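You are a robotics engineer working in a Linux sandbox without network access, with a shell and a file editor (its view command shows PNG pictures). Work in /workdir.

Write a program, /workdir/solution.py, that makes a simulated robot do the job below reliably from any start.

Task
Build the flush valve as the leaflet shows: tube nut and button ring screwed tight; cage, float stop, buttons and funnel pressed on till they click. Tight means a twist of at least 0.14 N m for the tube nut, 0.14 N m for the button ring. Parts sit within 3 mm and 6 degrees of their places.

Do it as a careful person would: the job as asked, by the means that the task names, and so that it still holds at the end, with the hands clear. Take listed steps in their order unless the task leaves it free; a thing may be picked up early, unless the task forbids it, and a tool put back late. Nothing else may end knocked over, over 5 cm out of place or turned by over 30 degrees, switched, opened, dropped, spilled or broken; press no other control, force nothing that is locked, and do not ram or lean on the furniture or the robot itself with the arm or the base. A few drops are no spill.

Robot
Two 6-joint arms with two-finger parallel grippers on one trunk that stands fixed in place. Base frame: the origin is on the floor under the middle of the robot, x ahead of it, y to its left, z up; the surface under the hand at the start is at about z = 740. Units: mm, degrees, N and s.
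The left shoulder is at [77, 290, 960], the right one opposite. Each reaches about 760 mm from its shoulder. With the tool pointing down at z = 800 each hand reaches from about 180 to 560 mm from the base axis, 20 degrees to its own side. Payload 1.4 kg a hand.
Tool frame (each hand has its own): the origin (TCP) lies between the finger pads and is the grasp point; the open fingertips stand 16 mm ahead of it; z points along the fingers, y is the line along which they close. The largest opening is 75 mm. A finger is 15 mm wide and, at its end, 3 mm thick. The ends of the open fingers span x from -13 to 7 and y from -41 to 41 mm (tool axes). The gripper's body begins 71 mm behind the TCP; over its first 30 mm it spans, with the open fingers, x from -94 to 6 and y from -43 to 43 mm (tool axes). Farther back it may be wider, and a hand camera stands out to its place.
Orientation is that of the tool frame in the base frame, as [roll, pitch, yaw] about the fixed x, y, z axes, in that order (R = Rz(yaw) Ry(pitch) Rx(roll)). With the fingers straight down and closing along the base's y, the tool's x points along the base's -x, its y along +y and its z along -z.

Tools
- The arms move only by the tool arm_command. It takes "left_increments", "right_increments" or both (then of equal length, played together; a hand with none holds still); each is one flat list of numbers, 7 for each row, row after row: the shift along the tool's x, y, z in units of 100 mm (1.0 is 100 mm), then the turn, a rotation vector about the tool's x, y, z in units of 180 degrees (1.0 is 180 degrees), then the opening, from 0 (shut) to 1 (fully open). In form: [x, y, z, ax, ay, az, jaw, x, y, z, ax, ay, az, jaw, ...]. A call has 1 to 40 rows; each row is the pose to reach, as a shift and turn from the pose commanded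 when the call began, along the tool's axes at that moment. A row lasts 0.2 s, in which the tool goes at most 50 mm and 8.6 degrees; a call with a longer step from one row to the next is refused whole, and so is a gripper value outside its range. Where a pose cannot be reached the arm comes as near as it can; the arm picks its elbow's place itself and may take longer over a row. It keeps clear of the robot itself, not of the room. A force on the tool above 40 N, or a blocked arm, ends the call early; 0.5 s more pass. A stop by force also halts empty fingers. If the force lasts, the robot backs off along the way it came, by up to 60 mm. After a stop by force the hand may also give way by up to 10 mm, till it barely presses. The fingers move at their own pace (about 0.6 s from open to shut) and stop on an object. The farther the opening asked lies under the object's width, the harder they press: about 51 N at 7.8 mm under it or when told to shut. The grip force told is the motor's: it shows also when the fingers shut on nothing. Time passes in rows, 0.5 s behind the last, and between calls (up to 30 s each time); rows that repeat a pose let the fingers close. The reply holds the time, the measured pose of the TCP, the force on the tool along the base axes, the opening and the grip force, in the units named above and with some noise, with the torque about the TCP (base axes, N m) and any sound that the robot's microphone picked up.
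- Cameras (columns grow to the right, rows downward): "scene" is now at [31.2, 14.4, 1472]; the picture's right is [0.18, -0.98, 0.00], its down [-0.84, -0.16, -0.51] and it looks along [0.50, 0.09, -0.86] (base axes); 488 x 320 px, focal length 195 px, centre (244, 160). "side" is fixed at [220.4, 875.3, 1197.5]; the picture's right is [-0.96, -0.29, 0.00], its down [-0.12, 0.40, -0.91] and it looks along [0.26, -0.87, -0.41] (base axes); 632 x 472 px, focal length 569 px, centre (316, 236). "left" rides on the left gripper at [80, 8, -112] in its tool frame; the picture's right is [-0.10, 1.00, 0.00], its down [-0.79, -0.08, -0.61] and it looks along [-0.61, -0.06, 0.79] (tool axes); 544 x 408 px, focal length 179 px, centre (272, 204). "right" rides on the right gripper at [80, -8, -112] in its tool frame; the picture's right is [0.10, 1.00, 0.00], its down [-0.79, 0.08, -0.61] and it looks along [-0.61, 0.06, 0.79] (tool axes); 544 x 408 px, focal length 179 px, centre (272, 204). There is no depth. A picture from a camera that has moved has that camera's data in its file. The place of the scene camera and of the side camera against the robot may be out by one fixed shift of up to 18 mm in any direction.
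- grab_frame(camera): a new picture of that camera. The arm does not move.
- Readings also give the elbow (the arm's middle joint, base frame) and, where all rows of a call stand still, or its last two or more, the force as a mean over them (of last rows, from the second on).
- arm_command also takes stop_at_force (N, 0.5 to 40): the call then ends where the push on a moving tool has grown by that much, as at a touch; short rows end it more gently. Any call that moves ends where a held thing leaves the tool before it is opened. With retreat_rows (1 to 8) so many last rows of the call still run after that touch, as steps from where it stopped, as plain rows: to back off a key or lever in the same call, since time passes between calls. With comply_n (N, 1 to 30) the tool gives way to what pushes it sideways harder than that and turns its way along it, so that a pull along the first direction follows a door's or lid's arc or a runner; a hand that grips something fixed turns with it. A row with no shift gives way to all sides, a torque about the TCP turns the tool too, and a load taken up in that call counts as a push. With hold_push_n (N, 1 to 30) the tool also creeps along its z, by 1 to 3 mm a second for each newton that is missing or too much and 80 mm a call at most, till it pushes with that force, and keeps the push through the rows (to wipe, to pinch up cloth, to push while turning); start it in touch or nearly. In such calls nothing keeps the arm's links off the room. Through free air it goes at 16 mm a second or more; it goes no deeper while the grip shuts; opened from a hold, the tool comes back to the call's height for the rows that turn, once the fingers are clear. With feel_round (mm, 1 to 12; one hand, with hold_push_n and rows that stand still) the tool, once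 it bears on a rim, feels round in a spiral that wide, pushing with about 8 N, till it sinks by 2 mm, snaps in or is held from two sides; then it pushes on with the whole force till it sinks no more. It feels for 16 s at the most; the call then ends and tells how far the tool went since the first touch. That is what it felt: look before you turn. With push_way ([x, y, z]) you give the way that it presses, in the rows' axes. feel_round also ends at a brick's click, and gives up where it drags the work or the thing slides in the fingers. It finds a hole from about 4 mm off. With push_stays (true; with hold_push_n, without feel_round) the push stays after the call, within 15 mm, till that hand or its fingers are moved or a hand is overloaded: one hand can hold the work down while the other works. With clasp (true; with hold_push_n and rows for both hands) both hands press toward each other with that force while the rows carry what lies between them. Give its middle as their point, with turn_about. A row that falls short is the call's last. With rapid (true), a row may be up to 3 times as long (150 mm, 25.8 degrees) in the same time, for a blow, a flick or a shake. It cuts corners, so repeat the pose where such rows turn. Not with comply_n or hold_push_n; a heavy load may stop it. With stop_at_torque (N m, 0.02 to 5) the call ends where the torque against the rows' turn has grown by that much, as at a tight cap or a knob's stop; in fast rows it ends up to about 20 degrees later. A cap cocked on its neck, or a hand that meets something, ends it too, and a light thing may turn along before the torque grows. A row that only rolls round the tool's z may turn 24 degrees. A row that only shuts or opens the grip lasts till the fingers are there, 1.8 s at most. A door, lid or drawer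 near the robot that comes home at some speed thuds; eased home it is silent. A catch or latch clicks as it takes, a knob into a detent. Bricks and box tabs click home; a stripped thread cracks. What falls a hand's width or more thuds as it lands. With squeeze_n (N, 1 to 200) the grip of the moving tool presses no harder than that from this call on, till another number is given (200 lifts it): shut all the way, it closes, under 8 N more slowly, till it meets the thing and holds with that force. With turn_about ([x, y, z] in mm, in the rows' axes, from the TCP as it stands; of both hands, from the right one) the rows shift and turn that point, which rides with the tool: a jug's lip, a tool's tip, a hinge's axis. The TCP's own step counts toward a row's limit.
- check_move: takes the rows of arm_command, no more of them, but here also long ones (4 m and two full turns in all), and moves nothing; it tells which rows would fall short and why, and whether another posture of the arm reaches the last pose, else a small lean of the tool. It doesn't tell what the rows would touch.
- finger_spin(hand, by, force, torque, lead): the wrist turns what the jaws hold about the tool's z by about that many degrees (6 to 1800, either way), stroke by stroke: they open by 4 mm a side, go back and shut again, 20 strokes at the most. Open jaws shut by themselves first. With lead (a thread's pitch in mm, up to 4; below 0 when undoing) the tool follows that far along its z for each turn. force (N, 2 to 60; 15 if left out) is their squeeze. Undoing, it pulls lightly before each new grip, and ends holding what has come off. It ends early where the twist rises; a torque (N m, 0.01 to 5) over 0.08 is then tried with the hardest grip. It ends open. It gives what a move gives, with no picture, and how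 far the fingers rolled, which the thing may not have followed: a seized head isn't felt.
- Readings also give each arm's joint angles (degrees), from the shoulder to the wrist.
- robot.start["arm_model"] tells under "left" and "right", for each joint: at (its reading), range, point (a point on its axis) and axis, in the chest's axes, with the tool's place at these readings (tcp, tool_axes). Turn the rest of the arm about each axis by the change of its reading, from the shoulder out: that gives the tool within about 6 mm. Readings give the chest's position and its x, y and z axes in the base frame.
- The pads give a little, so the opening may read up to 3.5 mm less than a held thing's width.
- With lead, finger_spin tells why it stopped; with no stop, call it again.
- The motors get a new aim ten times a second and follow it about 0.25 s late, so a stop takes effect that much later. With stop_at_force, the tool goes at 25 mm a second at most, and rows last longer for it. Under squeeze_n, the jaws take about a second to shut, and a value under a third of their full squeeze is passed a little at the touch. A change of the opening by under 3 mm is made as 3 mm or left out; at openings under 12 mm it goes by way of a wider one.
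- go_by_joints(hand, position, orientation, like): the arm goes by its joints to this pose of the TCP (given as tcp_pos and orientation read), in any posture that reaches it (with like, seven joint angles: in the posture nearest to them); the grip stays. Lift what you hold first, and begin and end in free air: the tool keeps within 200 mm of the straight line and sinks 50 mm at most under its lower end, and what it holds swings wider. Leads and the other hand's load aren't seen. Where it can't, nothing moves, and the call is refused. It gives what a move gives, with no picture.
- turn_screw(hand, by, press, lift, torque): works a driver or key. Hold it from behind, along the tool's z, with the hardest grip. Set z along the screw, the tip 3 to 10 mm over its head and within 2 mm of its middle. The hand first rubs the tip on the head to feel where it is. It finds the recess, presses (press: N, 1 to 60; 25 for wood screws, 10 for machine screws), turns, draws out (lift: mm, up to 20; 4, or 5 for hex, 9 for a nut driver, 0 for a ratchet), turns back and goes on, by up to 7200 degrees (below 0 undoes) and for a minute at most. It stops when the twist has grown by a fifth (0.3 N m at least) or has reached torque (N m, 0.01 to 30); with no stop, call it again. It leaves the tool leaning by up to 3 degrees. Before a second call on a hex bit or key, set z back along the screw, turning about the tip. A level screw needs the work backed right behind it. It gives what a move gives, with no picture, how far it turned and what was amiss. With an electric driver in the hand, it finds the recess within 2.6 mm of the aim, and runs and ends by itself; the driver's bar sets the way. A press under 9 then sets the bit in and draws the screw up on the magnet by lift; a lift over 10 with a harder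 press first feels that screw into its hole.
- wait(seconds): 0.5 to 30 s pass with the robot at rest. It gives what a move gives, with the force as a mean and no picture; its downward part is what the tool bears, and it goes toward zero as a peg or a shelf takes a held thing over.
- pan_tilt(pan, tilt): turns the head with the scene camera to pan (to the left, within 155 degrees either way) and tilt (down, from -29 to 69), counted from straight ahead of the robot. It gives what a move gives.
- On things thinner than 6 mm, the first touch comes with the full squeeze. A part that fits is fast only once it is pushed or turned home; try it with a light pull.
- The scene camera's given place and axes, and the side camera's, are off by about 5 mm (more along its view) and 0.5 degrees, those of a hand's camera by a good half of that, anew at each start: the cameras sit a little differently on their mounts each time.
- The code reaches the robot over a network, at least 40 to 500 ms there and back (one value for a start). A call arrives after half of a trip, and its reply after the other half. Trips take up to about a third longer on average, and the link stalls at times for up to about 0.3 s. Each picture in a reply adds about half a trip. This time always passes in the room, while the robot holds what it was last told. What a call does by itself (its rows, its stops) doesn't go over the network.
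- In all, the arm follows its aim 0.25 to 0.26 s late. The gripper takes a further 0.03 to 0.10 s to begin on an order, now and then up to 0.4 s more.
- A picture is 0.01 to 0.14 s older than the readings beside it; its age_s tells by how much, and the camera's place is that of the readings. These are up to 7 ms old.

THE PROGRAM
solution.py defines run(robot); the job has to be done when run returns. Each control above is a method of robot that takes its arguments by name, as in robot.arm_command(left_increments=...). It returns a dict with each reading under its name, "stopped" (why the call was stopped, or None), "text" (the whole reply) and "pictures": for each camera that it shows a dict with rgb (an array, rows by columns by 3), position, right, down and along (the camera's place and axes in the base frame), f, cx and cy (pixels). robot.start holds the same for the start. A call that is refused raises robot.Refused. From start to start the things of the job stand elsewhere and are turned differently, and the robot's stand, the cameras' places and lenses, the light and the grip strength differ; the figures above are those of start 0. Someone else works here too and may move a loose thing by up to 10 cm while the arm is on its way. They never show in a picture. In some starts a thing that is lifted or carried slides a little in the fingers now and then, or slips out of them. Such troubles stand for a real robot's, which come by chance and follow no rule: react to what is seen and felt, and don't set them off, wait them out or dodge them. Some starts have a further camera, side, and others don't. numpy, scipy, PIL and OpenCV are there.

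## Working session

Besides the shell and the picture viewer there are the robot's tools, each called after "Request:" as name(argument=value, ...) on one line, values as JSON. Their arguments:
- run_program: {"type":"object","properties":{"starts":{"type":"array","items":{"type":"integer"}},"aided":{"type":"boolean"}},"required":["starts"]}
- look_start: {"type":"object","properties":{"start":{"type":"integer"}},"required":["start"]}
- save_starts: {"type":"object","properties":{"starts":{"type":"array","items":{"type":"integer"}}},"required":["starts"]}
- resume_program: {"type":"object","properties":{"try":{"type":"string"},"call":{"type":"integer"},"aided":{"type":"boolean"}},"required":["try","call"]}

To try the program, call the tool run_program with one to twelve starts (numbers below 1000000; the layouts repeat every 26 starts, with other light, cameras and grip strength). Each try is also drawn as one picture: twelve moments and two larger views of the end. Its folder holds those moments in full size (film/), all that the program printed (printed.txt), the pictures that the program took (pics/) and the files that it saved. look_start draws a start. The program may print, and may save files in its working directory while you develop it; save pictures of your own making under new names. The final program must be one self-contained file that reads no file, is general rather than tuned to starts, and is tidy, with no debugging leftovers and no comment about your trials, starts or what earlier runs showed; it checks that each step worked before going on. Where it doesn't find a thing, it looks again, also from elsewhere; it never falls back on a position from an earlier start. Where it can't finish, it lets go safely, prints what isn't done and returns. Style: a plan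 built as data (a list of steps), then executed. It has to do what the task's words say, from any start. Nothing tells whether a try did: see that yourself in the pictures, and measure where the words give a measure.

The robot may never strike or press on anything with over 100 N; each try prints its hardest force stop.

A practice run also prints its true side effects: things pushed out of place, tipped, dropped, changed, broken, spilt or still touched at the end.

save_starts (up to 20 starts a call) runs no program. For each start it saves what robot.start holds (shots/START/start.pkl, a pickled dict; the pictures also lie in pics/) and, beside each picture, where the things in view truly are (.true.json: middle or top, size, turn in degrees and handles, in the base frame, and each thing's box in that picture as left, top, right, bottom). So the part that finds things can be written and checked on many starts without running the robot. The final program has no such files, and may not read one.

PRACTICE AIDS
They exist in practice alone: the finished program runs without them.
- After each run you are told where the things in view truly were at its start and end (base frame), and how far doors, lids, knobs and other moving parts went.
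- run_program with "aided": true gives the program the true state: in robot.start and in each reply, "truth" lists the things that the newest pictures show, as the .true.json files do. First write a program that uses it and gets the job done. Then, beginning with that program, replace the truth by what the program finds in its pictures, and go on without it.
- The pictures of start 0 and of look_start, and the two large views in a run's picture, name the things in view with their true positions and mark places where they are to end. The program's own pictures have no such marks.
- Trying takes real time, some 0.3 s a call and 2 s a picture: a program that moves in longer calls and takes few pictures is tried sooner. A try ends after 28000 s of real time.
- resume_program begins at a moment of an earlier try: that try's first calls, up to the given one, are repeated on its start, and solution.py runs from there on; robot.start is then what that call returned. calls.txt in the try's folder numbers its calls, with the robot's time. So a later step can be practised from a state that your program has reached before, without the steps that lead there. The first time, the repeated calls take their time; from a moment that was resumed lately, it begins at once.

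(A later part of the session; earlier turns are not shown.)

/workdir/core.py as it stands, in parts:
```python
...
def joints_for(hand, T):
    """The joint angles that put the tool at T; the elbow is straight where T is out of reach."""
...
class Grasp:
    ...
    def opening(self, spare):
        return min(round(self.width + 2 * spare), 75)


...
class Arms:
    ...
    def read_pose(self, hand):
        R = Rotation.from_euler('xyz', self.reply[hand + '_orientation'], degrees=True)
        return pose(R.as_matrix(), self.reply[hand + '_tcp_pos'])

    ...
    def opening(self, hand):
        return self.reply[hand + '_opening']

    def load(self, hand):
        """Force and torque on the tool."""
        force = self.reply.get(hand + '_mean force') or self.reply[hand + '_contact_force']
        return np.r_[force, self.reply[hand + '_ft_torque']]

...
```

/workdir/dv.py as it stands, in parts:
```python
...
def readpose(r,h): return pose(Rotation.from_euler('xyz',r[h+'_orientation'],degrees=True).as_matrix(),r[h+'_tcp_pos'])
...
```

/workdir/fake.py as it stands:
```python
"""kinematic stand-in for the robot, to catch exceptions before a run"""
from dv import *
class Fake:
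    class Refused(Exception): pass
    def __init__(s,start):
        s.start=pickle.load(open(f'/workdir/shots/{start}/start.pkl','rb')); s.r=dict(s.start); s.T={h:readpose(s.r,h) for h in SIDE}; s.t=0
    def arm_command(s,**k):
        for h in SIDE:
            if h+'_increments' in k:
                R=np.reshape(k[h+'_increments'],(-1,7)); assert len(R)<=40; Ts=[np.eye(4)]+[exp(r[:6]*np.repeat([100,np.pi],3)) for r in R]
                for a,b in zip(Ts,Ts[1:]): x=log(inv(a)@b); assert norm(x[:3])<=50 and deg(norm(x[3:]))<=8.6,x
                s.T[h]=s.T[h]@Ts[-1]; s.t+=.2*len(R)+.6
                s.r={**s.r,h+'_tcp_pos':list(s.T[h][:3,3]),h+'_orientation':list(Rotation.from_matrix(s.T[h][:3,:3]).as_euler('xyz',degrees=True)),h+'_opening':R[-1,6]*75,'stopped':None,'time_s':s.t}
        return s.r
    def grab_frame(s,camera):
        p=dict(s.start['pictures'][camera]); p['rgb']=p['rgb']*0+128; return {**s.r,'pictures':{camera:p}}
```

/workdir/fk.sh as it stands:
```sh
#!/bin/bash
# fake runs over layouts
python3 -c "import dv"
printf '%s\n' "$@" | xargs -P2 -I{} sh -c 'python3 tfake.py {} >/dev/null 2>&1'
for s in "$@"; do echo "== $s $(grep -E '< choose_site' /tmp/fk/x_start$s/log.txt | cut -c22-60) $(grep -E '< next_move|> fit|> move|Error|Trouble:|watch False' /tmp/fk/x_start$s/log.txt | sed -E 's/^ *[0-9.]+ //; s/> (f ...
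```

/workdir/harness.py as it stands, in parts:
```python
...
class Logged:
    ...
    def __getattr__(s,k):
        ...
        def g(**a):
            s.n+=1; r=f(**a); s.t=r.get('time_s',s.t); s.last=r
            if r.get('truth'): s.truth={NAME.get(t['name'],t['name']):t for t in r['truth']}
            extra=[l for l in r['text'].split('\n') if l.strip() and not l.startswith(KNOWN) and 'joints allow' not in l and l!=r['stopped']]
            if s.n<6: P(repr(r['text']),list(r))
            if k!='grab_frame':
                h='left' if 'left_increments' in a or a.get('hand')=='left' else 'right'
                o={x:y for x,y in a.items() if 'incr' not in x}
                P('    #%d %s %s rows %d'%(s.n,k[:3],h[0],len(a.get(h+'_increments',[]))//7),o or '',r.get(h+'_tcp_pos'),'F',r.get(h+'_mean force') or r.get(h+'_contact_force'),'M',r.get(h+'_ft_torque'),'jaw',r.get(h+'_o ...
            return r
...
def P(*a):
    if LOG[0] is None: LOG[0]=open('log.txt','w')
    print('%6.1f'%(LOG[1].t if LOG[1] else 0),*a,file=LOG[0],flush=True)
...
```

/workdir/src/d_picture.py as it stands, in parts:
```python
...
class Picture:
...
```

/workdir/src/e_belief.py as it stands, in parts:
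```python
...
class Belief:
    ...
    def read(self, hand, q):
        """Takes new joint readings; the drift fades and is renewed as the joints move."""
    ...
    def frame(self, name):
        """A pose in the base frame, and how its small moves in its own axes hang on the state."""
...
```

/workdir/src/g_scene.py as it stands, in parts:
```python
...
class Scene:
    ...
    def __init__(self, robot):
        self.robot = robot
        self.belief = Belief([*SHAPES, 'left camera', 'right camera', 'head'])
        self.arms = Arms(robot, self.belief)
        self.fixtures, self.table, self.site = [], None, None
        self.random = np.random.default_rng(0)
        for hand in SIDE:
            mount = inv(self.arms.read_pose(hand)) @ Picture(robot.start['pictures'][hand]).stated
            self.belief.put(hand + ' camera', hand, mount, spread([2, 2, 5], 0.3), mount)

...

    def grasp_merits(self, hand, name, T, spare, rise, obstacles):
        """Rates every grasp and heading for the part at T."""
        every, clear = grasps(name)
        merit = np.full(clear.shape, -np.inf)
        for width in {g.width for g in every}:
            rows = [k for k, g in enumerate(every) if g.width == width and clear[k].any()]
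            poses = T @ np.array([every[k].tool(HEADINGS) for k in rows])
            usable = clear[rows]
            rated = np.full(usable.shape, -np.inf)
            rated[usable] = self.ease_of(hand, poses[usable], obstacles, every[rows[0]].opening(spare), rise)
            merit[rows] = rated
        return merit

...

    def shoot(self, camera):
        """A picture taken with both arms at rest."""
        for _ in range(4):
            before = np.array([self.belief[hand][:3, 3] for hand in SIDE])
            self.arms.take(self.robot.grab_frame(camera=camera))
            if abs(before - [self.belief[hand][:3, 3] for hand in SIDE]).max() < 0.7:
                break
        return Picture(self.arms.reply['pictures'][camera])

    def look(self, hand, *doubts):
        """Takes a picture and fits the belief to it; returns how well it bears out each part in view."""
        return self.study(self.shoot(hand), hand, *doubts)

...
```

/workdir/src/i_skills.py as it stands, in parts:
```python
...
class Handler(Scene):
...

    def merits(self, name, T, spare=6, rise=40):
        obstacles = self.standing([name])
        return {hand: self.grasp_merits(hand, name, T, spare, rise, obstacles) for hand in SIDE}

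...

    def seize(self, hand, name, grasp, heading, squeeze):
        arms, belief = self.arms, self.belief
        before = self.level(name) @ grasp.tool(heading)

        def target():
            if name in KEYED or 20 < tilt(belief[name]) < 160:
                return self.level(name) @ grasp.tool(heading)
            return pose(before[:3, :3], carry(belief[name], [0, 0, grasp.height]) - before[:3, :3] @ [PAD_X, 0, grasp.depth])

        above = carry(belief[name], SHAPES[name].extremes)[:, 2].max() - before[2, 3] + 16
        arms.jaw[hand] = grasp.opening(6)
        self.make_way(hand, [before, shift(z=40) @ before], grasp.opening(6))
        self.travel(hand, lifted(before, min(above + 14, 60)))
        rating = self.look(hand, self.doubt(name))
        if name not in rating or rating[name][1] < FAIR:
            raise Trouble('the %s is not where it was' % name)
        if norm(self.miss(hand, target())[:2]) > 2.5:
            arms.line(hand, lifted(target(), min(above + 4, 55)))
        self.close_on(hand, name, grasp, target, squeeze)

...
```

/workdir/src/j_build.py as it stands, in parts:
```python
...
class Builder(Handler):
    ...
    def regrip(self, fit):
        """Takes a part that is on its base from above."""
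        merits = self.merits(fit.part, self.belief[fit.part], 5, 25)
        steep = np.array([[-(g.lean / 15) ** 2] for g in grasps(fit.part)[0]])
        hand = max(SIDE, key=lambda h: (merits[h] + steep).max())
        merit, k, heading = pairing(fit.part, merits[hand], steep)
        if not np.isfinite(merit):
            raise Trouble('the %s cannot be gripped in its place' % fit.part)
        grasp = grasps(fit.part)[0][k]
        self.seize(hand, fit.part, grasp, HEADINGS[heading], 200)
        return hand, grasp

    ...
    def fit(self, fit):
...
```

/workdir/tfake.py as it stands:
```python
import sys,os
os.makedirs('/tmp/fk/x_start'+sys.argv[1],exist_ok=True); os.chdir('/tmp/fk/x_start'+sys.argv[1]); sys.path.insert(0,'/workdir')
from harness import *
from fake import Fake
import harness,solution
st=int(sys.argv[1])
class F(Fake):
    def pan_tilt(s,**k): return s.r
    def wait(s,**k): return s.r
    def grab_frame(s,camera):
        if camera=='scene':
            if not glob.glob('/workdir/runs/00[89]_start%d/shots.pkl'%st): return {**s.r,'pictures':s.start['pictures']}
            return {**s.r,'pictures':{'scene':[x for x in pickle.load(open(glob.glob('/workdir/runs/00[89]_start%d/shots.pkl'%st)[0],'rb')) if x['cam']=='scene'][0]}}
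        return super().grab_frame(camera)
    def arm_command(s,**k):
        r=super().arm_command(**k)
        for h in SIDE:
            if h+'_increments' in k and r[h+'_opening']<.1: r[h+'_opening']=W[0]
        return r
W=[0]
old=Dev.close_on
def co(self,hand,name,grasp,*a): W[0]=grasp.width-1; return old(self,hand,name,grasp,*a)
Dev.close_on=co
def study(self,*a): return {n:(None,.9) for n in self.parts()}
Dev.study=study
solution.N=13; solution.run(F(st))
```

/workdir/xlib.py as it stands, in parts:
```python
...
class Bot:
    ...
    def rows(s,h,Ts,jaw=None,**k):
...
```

Request:
run_program(starts=[25,24,11,7], aided=true)

```text
start 25: the program ran to its end; ended at 8 s after 4 calls; force stops 0; side effects: none; picture: runs/013_start25/film.png
truly, at the start (base frame, mm): valve foot middle [599.0, -11.0, 790.0], turned 89.0 degrees; valve seal middle [434.0, 299.0, 747.0], turned -153.0 degrees; valve piston middle [389.0, 517.0, 774.0], turned -38.0 degrees; ring float middle [329.0, 19.0, 755.0], turned -179.0 degrees; overflow tube middle [568.0, -173.0, 807.0], turned -72.0 degrees; side float middle [545.0, 192.0, 754.0], turned -127.0 degrees; valve cover middle [436.0, 16.0, 755.0], turned 61.0 degrees; tube nut middle [333.0, 169.0, 747.0], turned 129.0 degrees; valve cage middle [559.0, 405.0, 768.0], turned -171.0 degrees; float stop middle [402.0, 149.0, 748.0], turned -5.0 degrees; button ring middle [303.0, -115.0, 747.0], turned 37.0 degrees; large flush button middle [580.0, -283.0, 749.0], turned -111.0 degrees; small flush button middle [452.0, -111.0, 747.0], turned -177.0 degrees; overflow funnel middle [351.0, -208.0, 753.0], turned -77.0 degrees
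truly, at the end (base frame, mm): valve foot middle [599.0, -11.0, 790.0], turned 89.0 degrees; valve seal middle [434.0, 299.0, 747.0], turned -153.0 degrees; valve piston middle [389.0, 517.0, 774.0], turned -38.0 degrees; ring float middle [329.0, 19.0, 755.0], turned -179.0 degrees; overflow tube middle [568.0, -173.0, 807.0], turned -72.0 degrees; side float middle [545.0, 192.0, 754.0], turned -127.0 degrees; valve cover middle [436.0, 16.0, 755.0], turned 61.0 degrees; tube nut middle [333.0, 169.0, 747.0], turned 129.0 degrees; valve cage middle [559.0, 405.0, 768.0], turned -171.0 degrees; float stop middle [402.0, 149.0, 748.0], turned -5.0 degrees; button ring middle [303.0, -115.0, 747.0], turned 37.0 degrees; large flush button middle [580.0, -283.0, 749.0], turned -111.0 degrees; small flush button middle [452.0, -111.0, 747.0], turned -177.0 degrees; overflow funnel middle [351.0, -208.0, 753.0], turned -77.0 degrees
952, in read_pose
    R = Rotation.from_euler('xyz', self.reply[hand + '_orientation'], degrees=True)
                                   ~~~~~~~~~~^^^^^^^^^^^^^^^^^^^^^^^
KeyError: 'left_orientation'

start 24: the program ran to its end; ended at 9 s after 4 calls; force stops 0; side effects: none; picture: runs/013_start24/film.png
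truly, at the start (base frame, mm): valve foot middle [460.0, 34.0, 790.0], turned 83.0 degrees; valve seal middle [354.0, -2.0, 747.0], turned 45.0 degrees; valve piston middle [257.0, 457.0, 774.0], turned -146.0 degrees; ring float middle [532.0, 188.0, 755.0], turned -92.0 degrees; overflow tube middle [544.0, -76.0, 807.0], turned -115.0 degrees; side float middle [472.0, 286.0, 754.0], turned 115.0 degrees; valve cover middle [494.0, -355.0, 755.0], turned -48.0 degrees; tube nut middle [345.0, 128.0, 747.0], turned -126.0 degrees; valve cage middle [377.0, 256.0, 768.0], turned -134.0 degrees; float stop middle [459.0, 378.0, 748.0], turned 166.0 degrees; button ring middle [333.0, -154.0, 747.0], turned 53.0 degrees; large flush button middle [443.0, 168.0, 749.0], turned -139.0 degrees; small flush button middle [362.0, -235.0, 747.0], turned 129.0 degrees; overflow funnel middle [431.0, -215.0, 753.0], turned -64.0 degrees; leaflet middle [760.0, 157.0, 873.0], turned -94.0 degrees
truly, at the end (base frame, mm): valve foot middle [460.0, 34.0, 790.0], turned 83.0 degrees; valve seal middle [354.0, -2.0, 747.0], turned 45.0 degrees; valve piston middle [257.0, 457.0, 774.0], turned -146.0 degrees; ring float middle [532.0, 188.0, 755.0], turned -92.0 degrees; overflow tube middle [544.0, -76.0, 807.0], turned -115.0 degrees; side float middle [472.0, 286.0, 754.0], turned 115.0 degrees; valve cover middle [494.0, -355.0, 755.0], turned -48.0 degrees; tube nut middle [345.0, 128.0, 747.0], turned -126.0 degrees; valve cage middle [377.0, 256.0, 768.0], turned -134.0 degrees; float stop middle [459.0, 378.0, 748.0], turned 166.0 degrees; button ring middle [333.0, -154.0, 747.0], turned 53.0 degrees; large flush button middle [443.0, 168.0, 749.0], turned -139.0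 degrees; small flush button middle [362.0, -235.0, 747.0], turned 129.0 degrees; overflow funnel middle [431.0, -215.0, 753.0], turned -64.0 degrees
952, in read_pose
    R = Rotation.from_euler('xyz', self.reply[hand + '_orientation'], degrees=True)
                                   ~~~~~~~~~~^^^^^^^^^^^^^^^^^^^^^^^
KeyError: 'left_orientation'

start 11: the program ran to its end; ended at 7 s after 4 calls; force stops 0; side effects: none; picture: runs/013_start11/film.png
truly, at the start (base frame, mm): valve foot middle [483.0, 98.0, 790.0], turned -61.0 degrees; valve seal middle [441.0, 230.0, 747.0], turned -165.0 degrees; valve piston middle [335.0, 334.0, 774.0], turned -110.0 degrees; ring float middle [362.0, 147.0, 755.0], turned -112.0 degrees; overflow tube middle [416.0, -125.0, 807.0], turned -56.0 degrees; side float middle [472.0, -75.0, 754.0], turned 96.0 degrees; valve cover middle [380.0, -240.0, 755.0], turned 3.0 degrees; tube nut middle [532.0, -139.0, 747.0], turned 163.0 degrees; valve cage middle [464.0, 340.0, 768.0], turned -30.0 degrees; float stop middle [382.0, 412.0, 748.0], turned 102.0 degrees; button ring middle [286.0, -320.0, 747.0], turned 6.0 degrees; large flush button middle [322.0, 26.0, 749.0], turned 77.0 degrees; small flush button middle [542.0, -337.0, 747.0], turned -118.0 degrees; overflow funnel middle [603.0, -291.0, 753.0], turned 114.0 degrees
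truly, at the end (base frame, mm): valve foot middle [483.0, 98.0, 790.0], turned -61.0 degrees; valve seal middle [441.0, 230.0, 747.0], turned -165.0 degrees; valve piston middle [335.0, 334.0, 774.0], turned -110.0 degrees; ring float middle [362.0, 147.0, 755.0], turned -112.0 degrees; overflow tube middle [416.0, -125.0, 807.0], turned -56.0 degrees; side float middle [472.0, -75.0, 754.0], turned 96.0 degrees; valve cover middle [380.0, -240.0, 755.0], turned 3.0 degrees; tube nut middle [532.0, -139.0, 747.0], turned 163.0 degrees; valve cage middle [464.0, 340.0, 768.0], turned -30.0 degrees; float stop middle [382.0, 412.0, 748.0], turned 102.0 degrees; button ring middle [286.0, -320.0, 747.0], turned 6.0 degrees; large flush button middle [322.0, 26.0, 749.0], turned 77.0 degrees; small flush button middle [542.0, -337.0, 747.0], turned -118.0 degrees; overflow funnel middle [603.0, -291.0, 753.0], turned 114.0 degrees
952, in read_pose
    R = Rotation.from_euler('xyz', self.reply[hand + '_orientation'], degrees=True)
                                   ~~~~~~~~~~^^^^^^^^^^^^^^^^^^^^^^^
KeyError: 'left_orientation'

start 7: the program ran to its end; ended at 6 s after 4 calls; force stops 0; side effects: none; picture: runs/013_start7/film.png
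truly, at the start (base frame, mm): valve foot middle [547.0, 212.0, 790.0], turned -87.0 degrees; valve seal middle [368.0, 428.0, 747.0], turned 46.0 degrees; valve piston middle [472.0, -50.0, 774.0], turned 109.0 degrees; ring float middle [266.0, 348.0, 755.0], turned -66.0 degrees; overflow tube middle [564.0, -81.0, 807.0], turned -106.0 degrees; side float middle [386.0, -30.0, 754.0], turned -110.0 degrees; valve cover middle [403.0, -309.0, 755.0], turned 43.0 degrees; tube nut middle [318.0, 103.0, 747.0], turned 63.0 degrees; valve cage middle [422.0, 246.0, 768.0], turned 56.0 degrees; float stop middle [470.0, 107.0, 748.0], turned -67.0 degrees; button ring middle [285.0, -293.0, 747.0], turned 39.0 degrees; large flush button middle [364.0, 30.0, 749.0], turned 32.0 degrees; small flush button middle [299.0, -80.0, 747.0], turned 171.0 degrees; overflow funnel middle [391.0, -128.0, 753.0], turned -86.0 degrees
truly, at the end (base frame, mm): valve foot middle [547.0, 212.0, 790.0], turned -87.0 degrees; valve seal middle [368.0, 428.0, 747.0], turned 46.0 degrees; valve piston middle [472.0, -50.0, 774.0], turned 109.0 degrees; ring float middle [266.0, 348.0, 755.0], turned -66.0 degrees; overflow tube middle [564.0, -81.0, 807.0], turned -106.0 degrees; side float middle [386.0, -30.0, 754.0], turned -110.0 degrees; valve cover middle [403.0, -309.0, 755.0], turned 43.0 degrees; tube nut middle [318.0, 103.0, 747.0], turned 63.0 degrees; valve cage middle [422.0, 246.0, 768.0], turned 56.0 degrees; float stop middle [470.0, 107.0, 748.0], turned -67.0 degrees; button ring middle [285.0, -293.0, 747.0], turned 39.0 degrees; large flush button middle [364.0, 30.0, 749.0], turned 32.0 degrees; small flush button middle [299.0, -80.0, 747.0], turned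 171.0 degrees; overflow funnel middle [391.0, -128.0, 753.0], turned -86.0 degrees
952, in read_pose
    R = Rotation.from_euler('xyz', self.reply[hand + '_orientation'], degrees=True)
                                   ~~~~~~~~~~^^^^^^^^^^^^^^^^^^^^^^^
KeyError: 'left_orientation'
```

```bash
cd /workdir && cut -c1-1500 runs/013_start25/log.txt | head -20; python3 - <<'E'
import pickle
s=pickle.load(open('/workdir/shots/0/start.pkl','rb'))
print({k:(v if k!='rgb' else 0) for k,v in s['pictures']['left'].items()})
E
```

```text
   0.0 cal True
   0.0 cal True
   0.0 > travel left T(200,480,1000;yaw -150 tilt 180)
   2.5 "time_s: 2.5\nleft_tcp_pos: [201.6, 479.6, 998.8]\nleft_orientation: [179.6, -0.2, -150.1]\nleft_contact_force: [1.2, 0.7, 0.8]\nleft_ft_torque: [0.01, 0.02, -0.04]\nleft_opening: 75.1\nleft_gripper_force: 0.1\nleft_joint angles: [-48.0, -0.3, 0.0, 100.6, 79.7, 90.5, -18.2]\nleft_elbow: [72.2, 314.0, 1224.1]\nright_tcp_pos: [352.9, -181.8, 962.3]\nright_orientation: [179.4, 0.6, 179.8]\nright_contact_force: [0.0, -0.9, -0.9]\nright_ft_torque: [-0.02, -0.03, -0.01]\nright_opening: 75.1\nright_gripper_force: 0.1\nright_joint angles: [19.1, 18.0, 0.0, 87.6, 73.6, 89.6, 19.3]\nright_elbow: [155.9, -267.0, 1211.0]\nleft joints allow a turn about the tool's z of: [100.0, -140.0]\nchest position: [-0.1, 0.0, 960.1]\nchest axes: [[1.0, 0.0, 0.0], [0.0, 1.0, 0.0], [0.0, 0.0, 1.0]]\nhead pan, tilt: [15.6, 60.8]" ['stopped', 'text', 'time_s', 'left_tcp_pos', 'left_orientation', 'left_contact_force', 'left_ft_torque', 'left_opening', 'left_gripper_force', 'left_joint angles', 'left_elbow', 'right_tcp_pos', 'right_orientation', 'right_contact_force', 'right_ft_torque', 'right_opening', 'right_gripper_force', 'right_joint angles', 'right_elbow', "left joints allow a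 turn about the tool's z of", 'chest position', 'chest axes', 'head pan, tilt', 'truth', 'pictures']
   2.5     #1 arm l rows 7  [201.6, 479.6, 998.8] F [1.2, 0.7, 0.8] M [0.01, 0.02, -0.04] jaw 75.1 0.1  
   2.5 > travel right T(200,-480,1000;yaw 150 tilt 180)
   5.8 "time_s: 5.8\nleft_tcp_pos: [201.1, 480.0, 999.2]\nleft_orientation: [179.6, -0.2, -150.0]\nleft_contact_force: [0.6, -0.2, -0.8]\nleft_ft_torque: [0.08, -0.04, -0.03]\nleft_opening: 75.1\nleft_gripper_force: 0.1\nleft_joint angles: [-48.2, -0.3, 0.0, 100.6, 79.8, 90.5, -18.1]\nleft_elbow: [72.2, 314.0, 1224.1]\nright_tcp_pos: [202.0, -480.7, 998.7]\nright_orientation: [-179.1, -0.5, 150.2]\nright_contact_force: [1.2, -0.3, 0.1]\nright_ft_torque: [-0.03, 0.02, 0.0]\nright_opening: 75.1\nright_gripper_force: 0.1\nright_joint angles: [-47.8, 0.0, 0.0, 100.5, 79.7, 91.0, -17.9]\nright_elbow: [73.1, -314.8, 1223.9]\nright joints allow a turn about the tool's z of: [140.0, -100.0]\nchest position: [-0.1, 0.0, 960.1]\nchest axes: [[1.0, 0.0, 0.0], [0.0, 1.0, 0.0], [0.0, 0.0, 1.0]]\nhead pan, tilt: [15.6, 60.8]" ['stopped', 'text', 'time_s', 'left_tcp_pos', 'left_orientation', 'left_contact_force', 'left_ft_torque', 'left_opening', 'left_gripper_force', 'left_joint angles', 'left_elbow', 'right_tcp_pos', 'right_orientation', 'right_contact_force', 'right_ft_torque', 'right_opening', 'right_gripper_force', 'right_joint angles', 'right_elbow', "right joints allow a turn about the tool's z of", 'chest position', 'chest axes', 'head pan, tilt', 'truth', 'pictures']
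   5.8     #2 arm r rows 11  [202.0, -480.7, 998.7] F [1.2, -0.3, 0.1] M [-0.03, 0.02, 0.0] jaw 75.1 0.1  
   7.3 'time_s: 7.3\nleft_tcp_pos: [201.1, 480.0, 999.2]\nleft_orientation: [179.6, -0.2, -150.0]\nleft_contact_force: [0.4, 0.6, -0.2]\nleft_ft_torque: [0.02, 0.0, 0.0]\nleft_opening: 75.1\nleft_gripper_force: 0.1\nleft_joint angles: [-48.2, -0.3, 0.0, 100.6, 79.8, 90.5, -18.1]\nleft_elbow: [72.2, 314.0, 1224.1]\nright_tcp_pos: [202.0, -480.7, 998.7]\nright_orientation: [-179.1, -0.5, 150.2]\nright_contact_force: [1.3, -0.5, 0.7]\nright_ft_torque: [-0.02, 0.02, 0.01]\nright_opening: 75.1\nright_gripper_force: 0.1\nright_joint angles: [-47.8, 0.0, 0.0, 100.5, 79.7, 91.0, -17.9]\nright_elbow: [73.1, -314.8, 1223.9]\nchest position: [-0.1, 0.0, 960.1]\nchest axes: [[1.0, 0.0, 0.0], [0.0, 1.0, 0.0], [0.0, 0.0, 1.0]]\nhead pan, tilt: [0.0, 58.0]' ['stopped', 'text', 'time_s', 'left_tcp_pos', 'left_orientation', 'left_contact_force', 'left_ft_torque', 'left_opening', 'left_gripper_force', 'left_joint angles', 'left_elbow', 'right_tcp_pos', 'right_orientation', 'right_contact_force', 'right_ft_torque', 'right_opening', 'right_gripper_force', 'right_joint angles', 'right_elbow', 'chest position', 'chest axes', 'head pan, tilt', 'truth', 'pictures']
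   7.3     #3 pan r rows 0 {'pan': 0, 'tilt': 58} [202.0, -480.7, 998.7] F [1.3, -0.5, 0.7] M [-0.02, 0.02, 0.01] jaw 75.1 0.1  
   7.3 'taken' ['stopped', 'text', 'taken', 'truth', 'pictures']
   7.3 == checkpoint fail call 4
   7.3 Traceback (most recent call last):
  File "solution.py", line 38, in run
    quick_start(S,number())
    ~~~~~~~~~~~^^^^^^^^^^^^
  File "/workdir/harness.py", line 80, in quick_start
    S.table,leaf,sc=find_furniture(S.shoot('scene')); S.fixtures=[(WALLS,S.table),(LEAFLET_ROOM,leaf)]
                                   ~~~~~~~^^^^^^^^^
  File "/workdir/core.py", line 1229, in shoot
{'position': array([ 229.6,  129.2, 1109.6]), 'right': array([0.1005, 0.9949, 0.0144]), 'down': array([ 0.7921, -0.0888,  0.6039]), 'along': array([ 0.602 , -0.0493, -0.797 ]), 'f': 179.2, 'cx': 272.0, 'cy': 204.0, 'age_s': 0.045, 'rgb': 0}
```

```bash
cd /workdir && python3 - <<'E'
import re
p='src/g_scene.py'; s=open(p).read()
s=s.replace('''        for hand in SIDE:
            mount = inv(self.arms.read_pose(hand)) @ Picture(robot.start['pictures'][hand]).stated
''','''        self.mounts = {hand: inv(self.arms.read_pose(hand)) @ Picture(robot.start['pictures'][hand]).stated
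                       for hand in SIDE}
        for hand, mount in self.mounts.items():
''')
a=s.index('    def shoot(self, camera):'); b=s.index('    def look(self, hand')
s=s[:a]+'''    def frame(self, camera):
        return Picture(self.robot.grab_frame(camera=camera)['pictures'][camera])

    def shoot(self, hand):
        """A picture taken with the arm at rest; the camera's stated place tells where the arm has crept to."""
        for _ in range(4):
            picture, before = self.frame(hand), self.belief[hand]
            self.belief.read(hand, joints_for(hand, picture.stated @ inv(self.mounts[hand])))
            if norm((self.belief[hand] - before)[:3, 3]) < 0.7:
                break
        return picture

'''+s[b:]
open(p,'w').write(s)
p='harness.py'; s=open(p).read()
s=s.replace("S.shoot('scene')","S.frame('scene')").replace("            if s.n<6: P(repr(r['text']),list(r))\n","")
open(p,'w').write(s)
p='fake.py'; s=open(p).read()
s=s.replace("p['rgb']=p['rgb']*0+128; return","p['rgb']=p['rgb']*0+128\n        C=s.T[camera]@inv(readpose(s.start,camera))@Picture(p).stated; p.update(position=C[:3,3],right=C[:3,0],down=C[:3,1],along=C[:3,2]); return")
open(p,'w').write(s)
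E
./fk.sh 24; tail -5 /tmp/fk/x_start24/log.txt
```

```text
== 24 (right,T(325,-45,740;yaw -90 tilt 0)) c |seal  r0 |button ring r0 |foot  l5 |tube r25 |nut r-30 |seal r-15 |piston l0 |ring float l35 |cage l-55 < watch False cpu 0.0 |side float l-15 |float stop l10 core.Trouble: the float stop cannot be gripped in its place 
                                                     ~^^^^^^^^^^^^^
  File "/workdir/core.py", line 1697, in regrip
    raise Trouble('the %s cannot be gripped in its place' % fit.part)
core.Trouble: the float stop cannot be gripped in its place
```

```bash
cd /workdir && python3 - <<'E'
p='src/g_scene.py'; s=open(p).read()
s=s.replace("def grasp_merits(self, hand, name, T, spare, rise, obstacles):","def grasp_merits(self, hand, name, T, spare, rise, obstacles, strict):")
s=s.replace("every[rows[0]].opening(spare), rise)","every[rows[0]].opening(spare), rise, strict)")
open(p,'w').write(s)
p='src/i_skills.py'; s=open(p).read()
s=s.replace("def merits(self, name, T, spare=6, rise=40):","def merits(self, name, T, spare=6, rise=40, strict=True):")
s=s.replace("spare, rise, obstacles) for hand","spare, rise, obstacles, strict) for hand")
s=s.replace("def seize(self, hand, name, grasp, heading, squeeze):","def seize(self, hand, name, grasp, heading, squeeze, spare=6):").replace("grasp.opening(6)","grasp.opening(spare)")
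open(p,'w').write(s)
p='src/j_build.py'; s=open(p).read()
s=s.replace("self.belief[fit.part], 5, 25)","self.belief[fit.part], 4, 25, strict=False)").replace("HEADINGS[heading], 200)","HEADINGS[heading], 200, 4)")
open(p,'w').write(s)
E
./fk.sh 24 25 11 7
```

```text
== 24 (right,T(325,-45,740;yaw -90 tilt 0)) c |seal  r0 |button ring r0 |foot  l5 |tube r25 |nut r-30 |seal r-15 |piston l0 |ring float l35 |cage l-55 < watch False cpu 0.0 |side float l-15 |float stop l10 |cover r10 |button ring r0 < watch False cpu 1.4 |small button r60 |large button r30 |funnel r5 core.Trouble: no free way for the left hand 
== 25 (right,T(325,-45,740;yaw -90 tilt 0)) c |ring float l0 |cover  r0 |button ring l0 |foot  l40T r0 |tube r20 |nut l0T r-25 |seal l-10 |piston l0 |ring float l35 |cage l65 < watch False cpu 0.0 |side float l-15 |float stop l10 |cover r5 |button ring l0 < watch False cpu 1.7 |small button r90T l60 |large button r15 core.Trouble: the large button cannot be gripped in its place 
== 11 (left,T(325,45,740;yaw 90 tilt 0)) cpu  |ring float l15 |large button r0 |foot  l0 |tube r15 |nut r0T l-30 |seal l-15 |piston l5 |ring float l10 |cage l65 < watch False cpu 0.0 |side float r-15 |float stop l5 core.Trouble: the float stop cannot be gripped in its place 
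== 7 (left,T(280,30,740;yaw 90 tilt 0)) cpu  |nut  r0 |foot  l10 |tube r25 |nut r0T l-25 |seal l-15 |piston r0 |ring float l5 < watch False cpu 0.2 |cage l75T l10 < watch False cpu 0.0 |side float r0 |float stop l0 |cover r-5 < watch False cpu 0.0 |button ring r-10 < watch False cpu 0.0 < watch False cpu 0.1 |small button r85T r60 |large button l10 < watch False cpu 0.0 core.Trouble: the large button cannot be gripped in its place 
```

Request:
run_program(starts=[25,24,11,7], aided=true)

```text
start 25: the program ran to its end; ended at 109 s after 63 calls; force stops 0; side effects: valve bezel is still touched; picture: runs/014_start25/film.png
truly, at the start (base frame, mm): valve foot middle [599.0, -11.0, 790.0], turned 89.0 degrees; valve seal middle [434.0, 299.0, 747.0], turned -153.0 degrees; valve piston middle [389.0, 517.0, 774.0], turned -38.0 degrees; ring float middle [329.0, 19.0, 755.0], turned -179.0 degrees; overflow tube middle [568.0, -173.0, 807.0], turned -72.0 degrees; side float middle [545.0, 192.0, 754.0], turned -127.0 degrees; valve cover middle [436.0, 16.0, 755.0], turned 61.0 degrees; tube nut middle [333.0, 169.0, 747.0], turned 129.0 degrees; valve cage middle [559.0, 405.0, 768.0], turned -171.0 degrees; float stop middle [402.0, 149.0, 748.0], turned -5.0 degrees; button ring middle [303.0, -115.0, 747.0], turned 37.0 degrees; large flush button middle [580.0, -283.0, 749.0], turned -111.0 degrees; small flush button middle [452.0, -111.0, 747.0], turned -177.0 degrees; overflow funnel middle [351.0, -208.0, 753.0], turned -77.0 degrees
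truly, at the end (base frame, mm): valve foot middle [599.0, -11.0, 790.0], turned 89.0 degrees; valve seal middle [434.0, 299.0, 747.0], turned -153.0 degrees; valve piston middle [389.0, 517.0, 774.0], turned -38.0 degrees; ring float middle [350.0, 256.0, 755.0], turned 91.0 degrees; overflow tube middle [568.0, -173.0, 807.0], turned -72.0 degrees; side float middle [545.0, 192.0, 754.0], turned -127.0 degrees; valve cover middle [392.0, -359.0, 755.0], turned 0.0 degrees; tube nut middle [333.0, 169.0, 747.0], turned 129.0 degrees; valve cage middle [559.0, 405.0, 768.0], turned -171.0 degrees; float stop middle [402.0, 149.0, 748.0], turned -5.0 degrees; button ring middle [302.0, -115.0, 775.0], turned 37.0 degrees; large flush button middle [580.0, -283.0, 749.0], turned -111.0 degrees; small flush button middle [452.0, -111.0, 747.0], turned -177.0 degrees; overflow funnel middle [351.0, -208.0, 753.0], turned -77.0 degrees
^^^^^^^^^^^^^^^
  File "/workdir/core.py", line 1473, in best_turn
    raise Trouble('the %s cannot be put there as it is held' % name)
core.Trouble: the button ring cannot be put there as it is held

start 24: the program ran to its end; ended at 821 s after 480 calls; force stops 1, the hardest at 40 N; side effects: valve foot is still touched; picture: runs/014_start24/film.png
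truly, at the start (base frame, mm): valve foot middle [460.0, 34.0, 790.0], turned 83.0 degrees; valve seal middle [354.0, -2.0, 747.0], turned 45.0 degrees; valve piston middle [257.0, 457.0, 774.0], turned -146.0 degrees; ring float middle [532.0, 188.0, 755.0], turned -92.0 degrees; overflow tube middle [544.0, -76.0, 807.0], turned -115.0 degrees; side float middle [472.0, 286.0, 754.0], turned 115.0 degrees; valve cover middle [494.0, -355.0, 755.0], turned -48.0 degrees; tube nut middle [345.0, 128.0, 747.0], turned -126.0 degrees; valve cage middle [377.0, 256.0, 768.0], turned -134.0 degrees; float stop middle [459.0, 378.0, 748.0], turned 166.0 degrees; button ring middle [333.0, -154.0, 747.0], turned 53.0 degrees; large flush button middle [443.0, 168.0, 749.0], turned -139.0 degrees; small flush button middle [362.0, -235.0, 747.0], turned 129.0 degrees; overflow funnel middle [431.0, -215.0, 753.0], turned -64.0 degrees; leaflet middle [760.0, 157.0, 873.0], turned -94.0 degrees
truly, at the end (base frame, mm): valve foot middle [-43.0, -378.0, 906.0], turned 155.0 degrees; valve seal middle [321.0, -45.0, 747.0], turned -5.0 degrees; valve piston middle [256.0, 456.0, 774.0], turned -146.0 degrees; ring float middle [532.0, 188.0, 755.0], turned -92.0 degrees; overflow tube middle [-93.0, -354.0, 939.0], turned 123.0 degrees; side float middle [472.0, 286.0, 754.0], turned 115.0 degrees; valve cover middle [494.0, -355.0, 755.0], turned -48.0 degrees; tube nut middle [-93.0, -354.0, 894.0], turned 101.0 degrees; valve cage middle [377.0, 256.0, 768.0], turned -134.0 degrees; float stop middle [459.0, 378.0, 748.0], turned 166.0 degrees; button ring middle [351.0, 405.0, 747.0], turned -9.0 degrees; large flush button middle [443.0, 168.0, 749.0], turned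 -139.0 degrees; small flush button middle [410.0, -225.0, 747.0], turned 25.0 degrees; overflow funnel middle [438.0, -250.0, 753.0], turned -118.0 degrees
   ~^^^^^^^^^^^^^
  File "/workdir/core.py", line 1419, in close_on
    raise Trouble('the %s hand does not get round the %s' % (hand, name))
core.Trouble: the left hand does not get round the piston

start 11: the program ran to its end; ended at 40 s after 25 calls; force stops 0; side effects: valve float is still touched; picture: runs/014_start11/film.png
truly, at the start (base frame, mm): valve foot middle [483.0, 98.0, 790.0], turned -61.0 degrees; valve seal middle [441.0, 230.0, 747.0], turned -165.0 degrees; valve piston middle [335.0, 334.0, 774.0], turned -110.0 degrees; ring float middle [362.0, 147.0, 755.0], turned -112.0 degrees; overflow tube middle [416.0, -125.0, 807.0], turned -56.0 degrees; side float middle [472.0, -75.0, 754.0], turned 96.0 degrees; valve cover middle [380.0, -240.0, 755.0], turned 3.0 degrees; tube nut middle [532.0, -139.0, 747.0], turned 163.0 degrees; valve cage middle [464.0, 340.0, 768.0], turned -30.0 degrees; float stop middle [382.0, 412.0, 748.0], turned 102.0 degrees; button ring middle [286.0, -320.0, 747.0], turned 6.0 degrees; large flush button middle [322.0, 26.0, 749.0], turned 77.0 degrees; small flush button middle [542.0, -337.0, 747.0], turned -118.0 degrees; overflow funnel middle [603.0, -291.0, 753.0], turned 114.0 degrees
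truly, at the end (base frame, mm): valve foot middle [483.0, 98.0, 790.0], turned -61.0 degrees; valve seal middle [441.0, 230.0, 747.0], turned -165.0 degrees; valve piston middle [335.0, 334.0, 774.0], turned -110.0 degrees; ring float middle [360.0, 148.0, 783.0], turned -112.0 degrees; overflow tube middle [416.0, -125.0, 807.0], turned -56.0 degrees; side float middle [472.0, -75.0, 754.0], turned 96.0 degrees; valve cover middle [380.0, -240.0, 755.0], turned 3.0 degrees; tube nut middle [532.0, -139.0, 747.0], turned 163.0 degrees; valve cage middle [464.0, 340.0, 768.0], turned -30.0 degrees; float stop middle [382.0, 412.0, 748.0], turned 102.0 degrees; button ring middle [286.0, -320.0, 747.0], turned 6.0 degrees; large flush button middle [322.0, 26.0, 749.0], turned 77.0 degrees; small flush button middle [542.0, -337.0, 747.0], turned -118.0 degrees; overflow funnel middle [603.0, -291.0, 753.0], turned 114.0 degrees; leaflet middle [717.0, 145.0, 873.0], turned -97.0 degrees
                                     ~^^^^^^^^^^^^^
  File "/workdir/core.py", line 1181, in travel
    raise Trouble('no free way for the %s hand' % hand)
core.Trouble: no free way for the left hand

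start 7: the program ran to its end; ended at 144 s after 108 calls; force stops 0; side effects: valve nut is still touched; picture: runs/014_start7/film.png
truly, at the start (base frame, mm): valve foot middle [547.0, 212.0, 790.0], turned -87.0 degrees; valve seal middle [368.0, 428.0, 747.0], turned 46.0 degrees; valve piston middle [472.0, -50.0, 774.0], turned 109.0 degrees; ring float middle [266.0, 348.0, 755.0], turned -66.0 degrees; overflow tube middle [564.0, -81.0, 807.0], turned -106.0 degrees; side float middle [386.0, -30.0, 754.0], turned -110.0 degrees; valve cover middle [403.0, -309.0, 755.0], turned 43.0 degrees; tube nut middle [318.0, 103.0, 747.0], turned 63.0 degrees; valve cage middle [422.0, 246.0, 768.0], turned 56.0 degrees; float stop middle [470.0, 107.0, 748.0], turned -67.0 degrees; button ring middle [285.0, -293.0, 747.0], turned 39.0 degrees; large flush button middle [364.0, 30.0, 749.0], turned 32.0 degrees; small flush button middle [299.0, -80.0, 747.0], turned 171.0 degrees; overflow funnel middle [391.0, -128.0, 753.0], turned -86.0 degrees
truly, at the end (base frame, mm): valve foot middle [276.0, 41.0, 790.0], turned 91.0 degrees; valve seal middle [368.0, 428.0, 747.0], turned 46.0 degrees; valve piston middle [472.0, -50.0, 774.0], turned 109.0 degrees; ring float middle [266.0, 348.0, 755.0], turned -66.0 degrees; overflow tube middle [275.0, 96.0, 823.0], turned -140.0 degrees; side float middle [386.0, -30.0, 754.0], turned -110.0 degrees; valve cover middle [403.0, -309.0, 755.0], turned 43.0 degrees; tube nut middle [305.0, -166.0, 777.0], turned -95.0 degrees; valve cage middle [422.0, 246.0, 768.0], turned 56.0 degrees; float stop middle [470.0, 107.0, 748.0], turned -67.0 degrees; button ring middle [285.0, -293.0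, 747.0], turned 39.0 degrees; large flush button middle [364.0, 30.0, 749.0], turned 32.0 degrees; small flush button middle [299.0, -80.0, 747.0], turned 171.0 degrees; overflow funnel middle [391.0, -128.0, 753.0], turned -86.0 degrees; leaflet middle [716.0, 126.0, 873.0], turned -88.0 degrees
^^^^^^^^^^^^^^^^^^^^^^^
  File "/workdir/core.py", line 1473, in best_turn
    raise Trouble('the %s cannot be put there as it is held' % name)
core.Trouble: the nut cannot be put there as it is held
```

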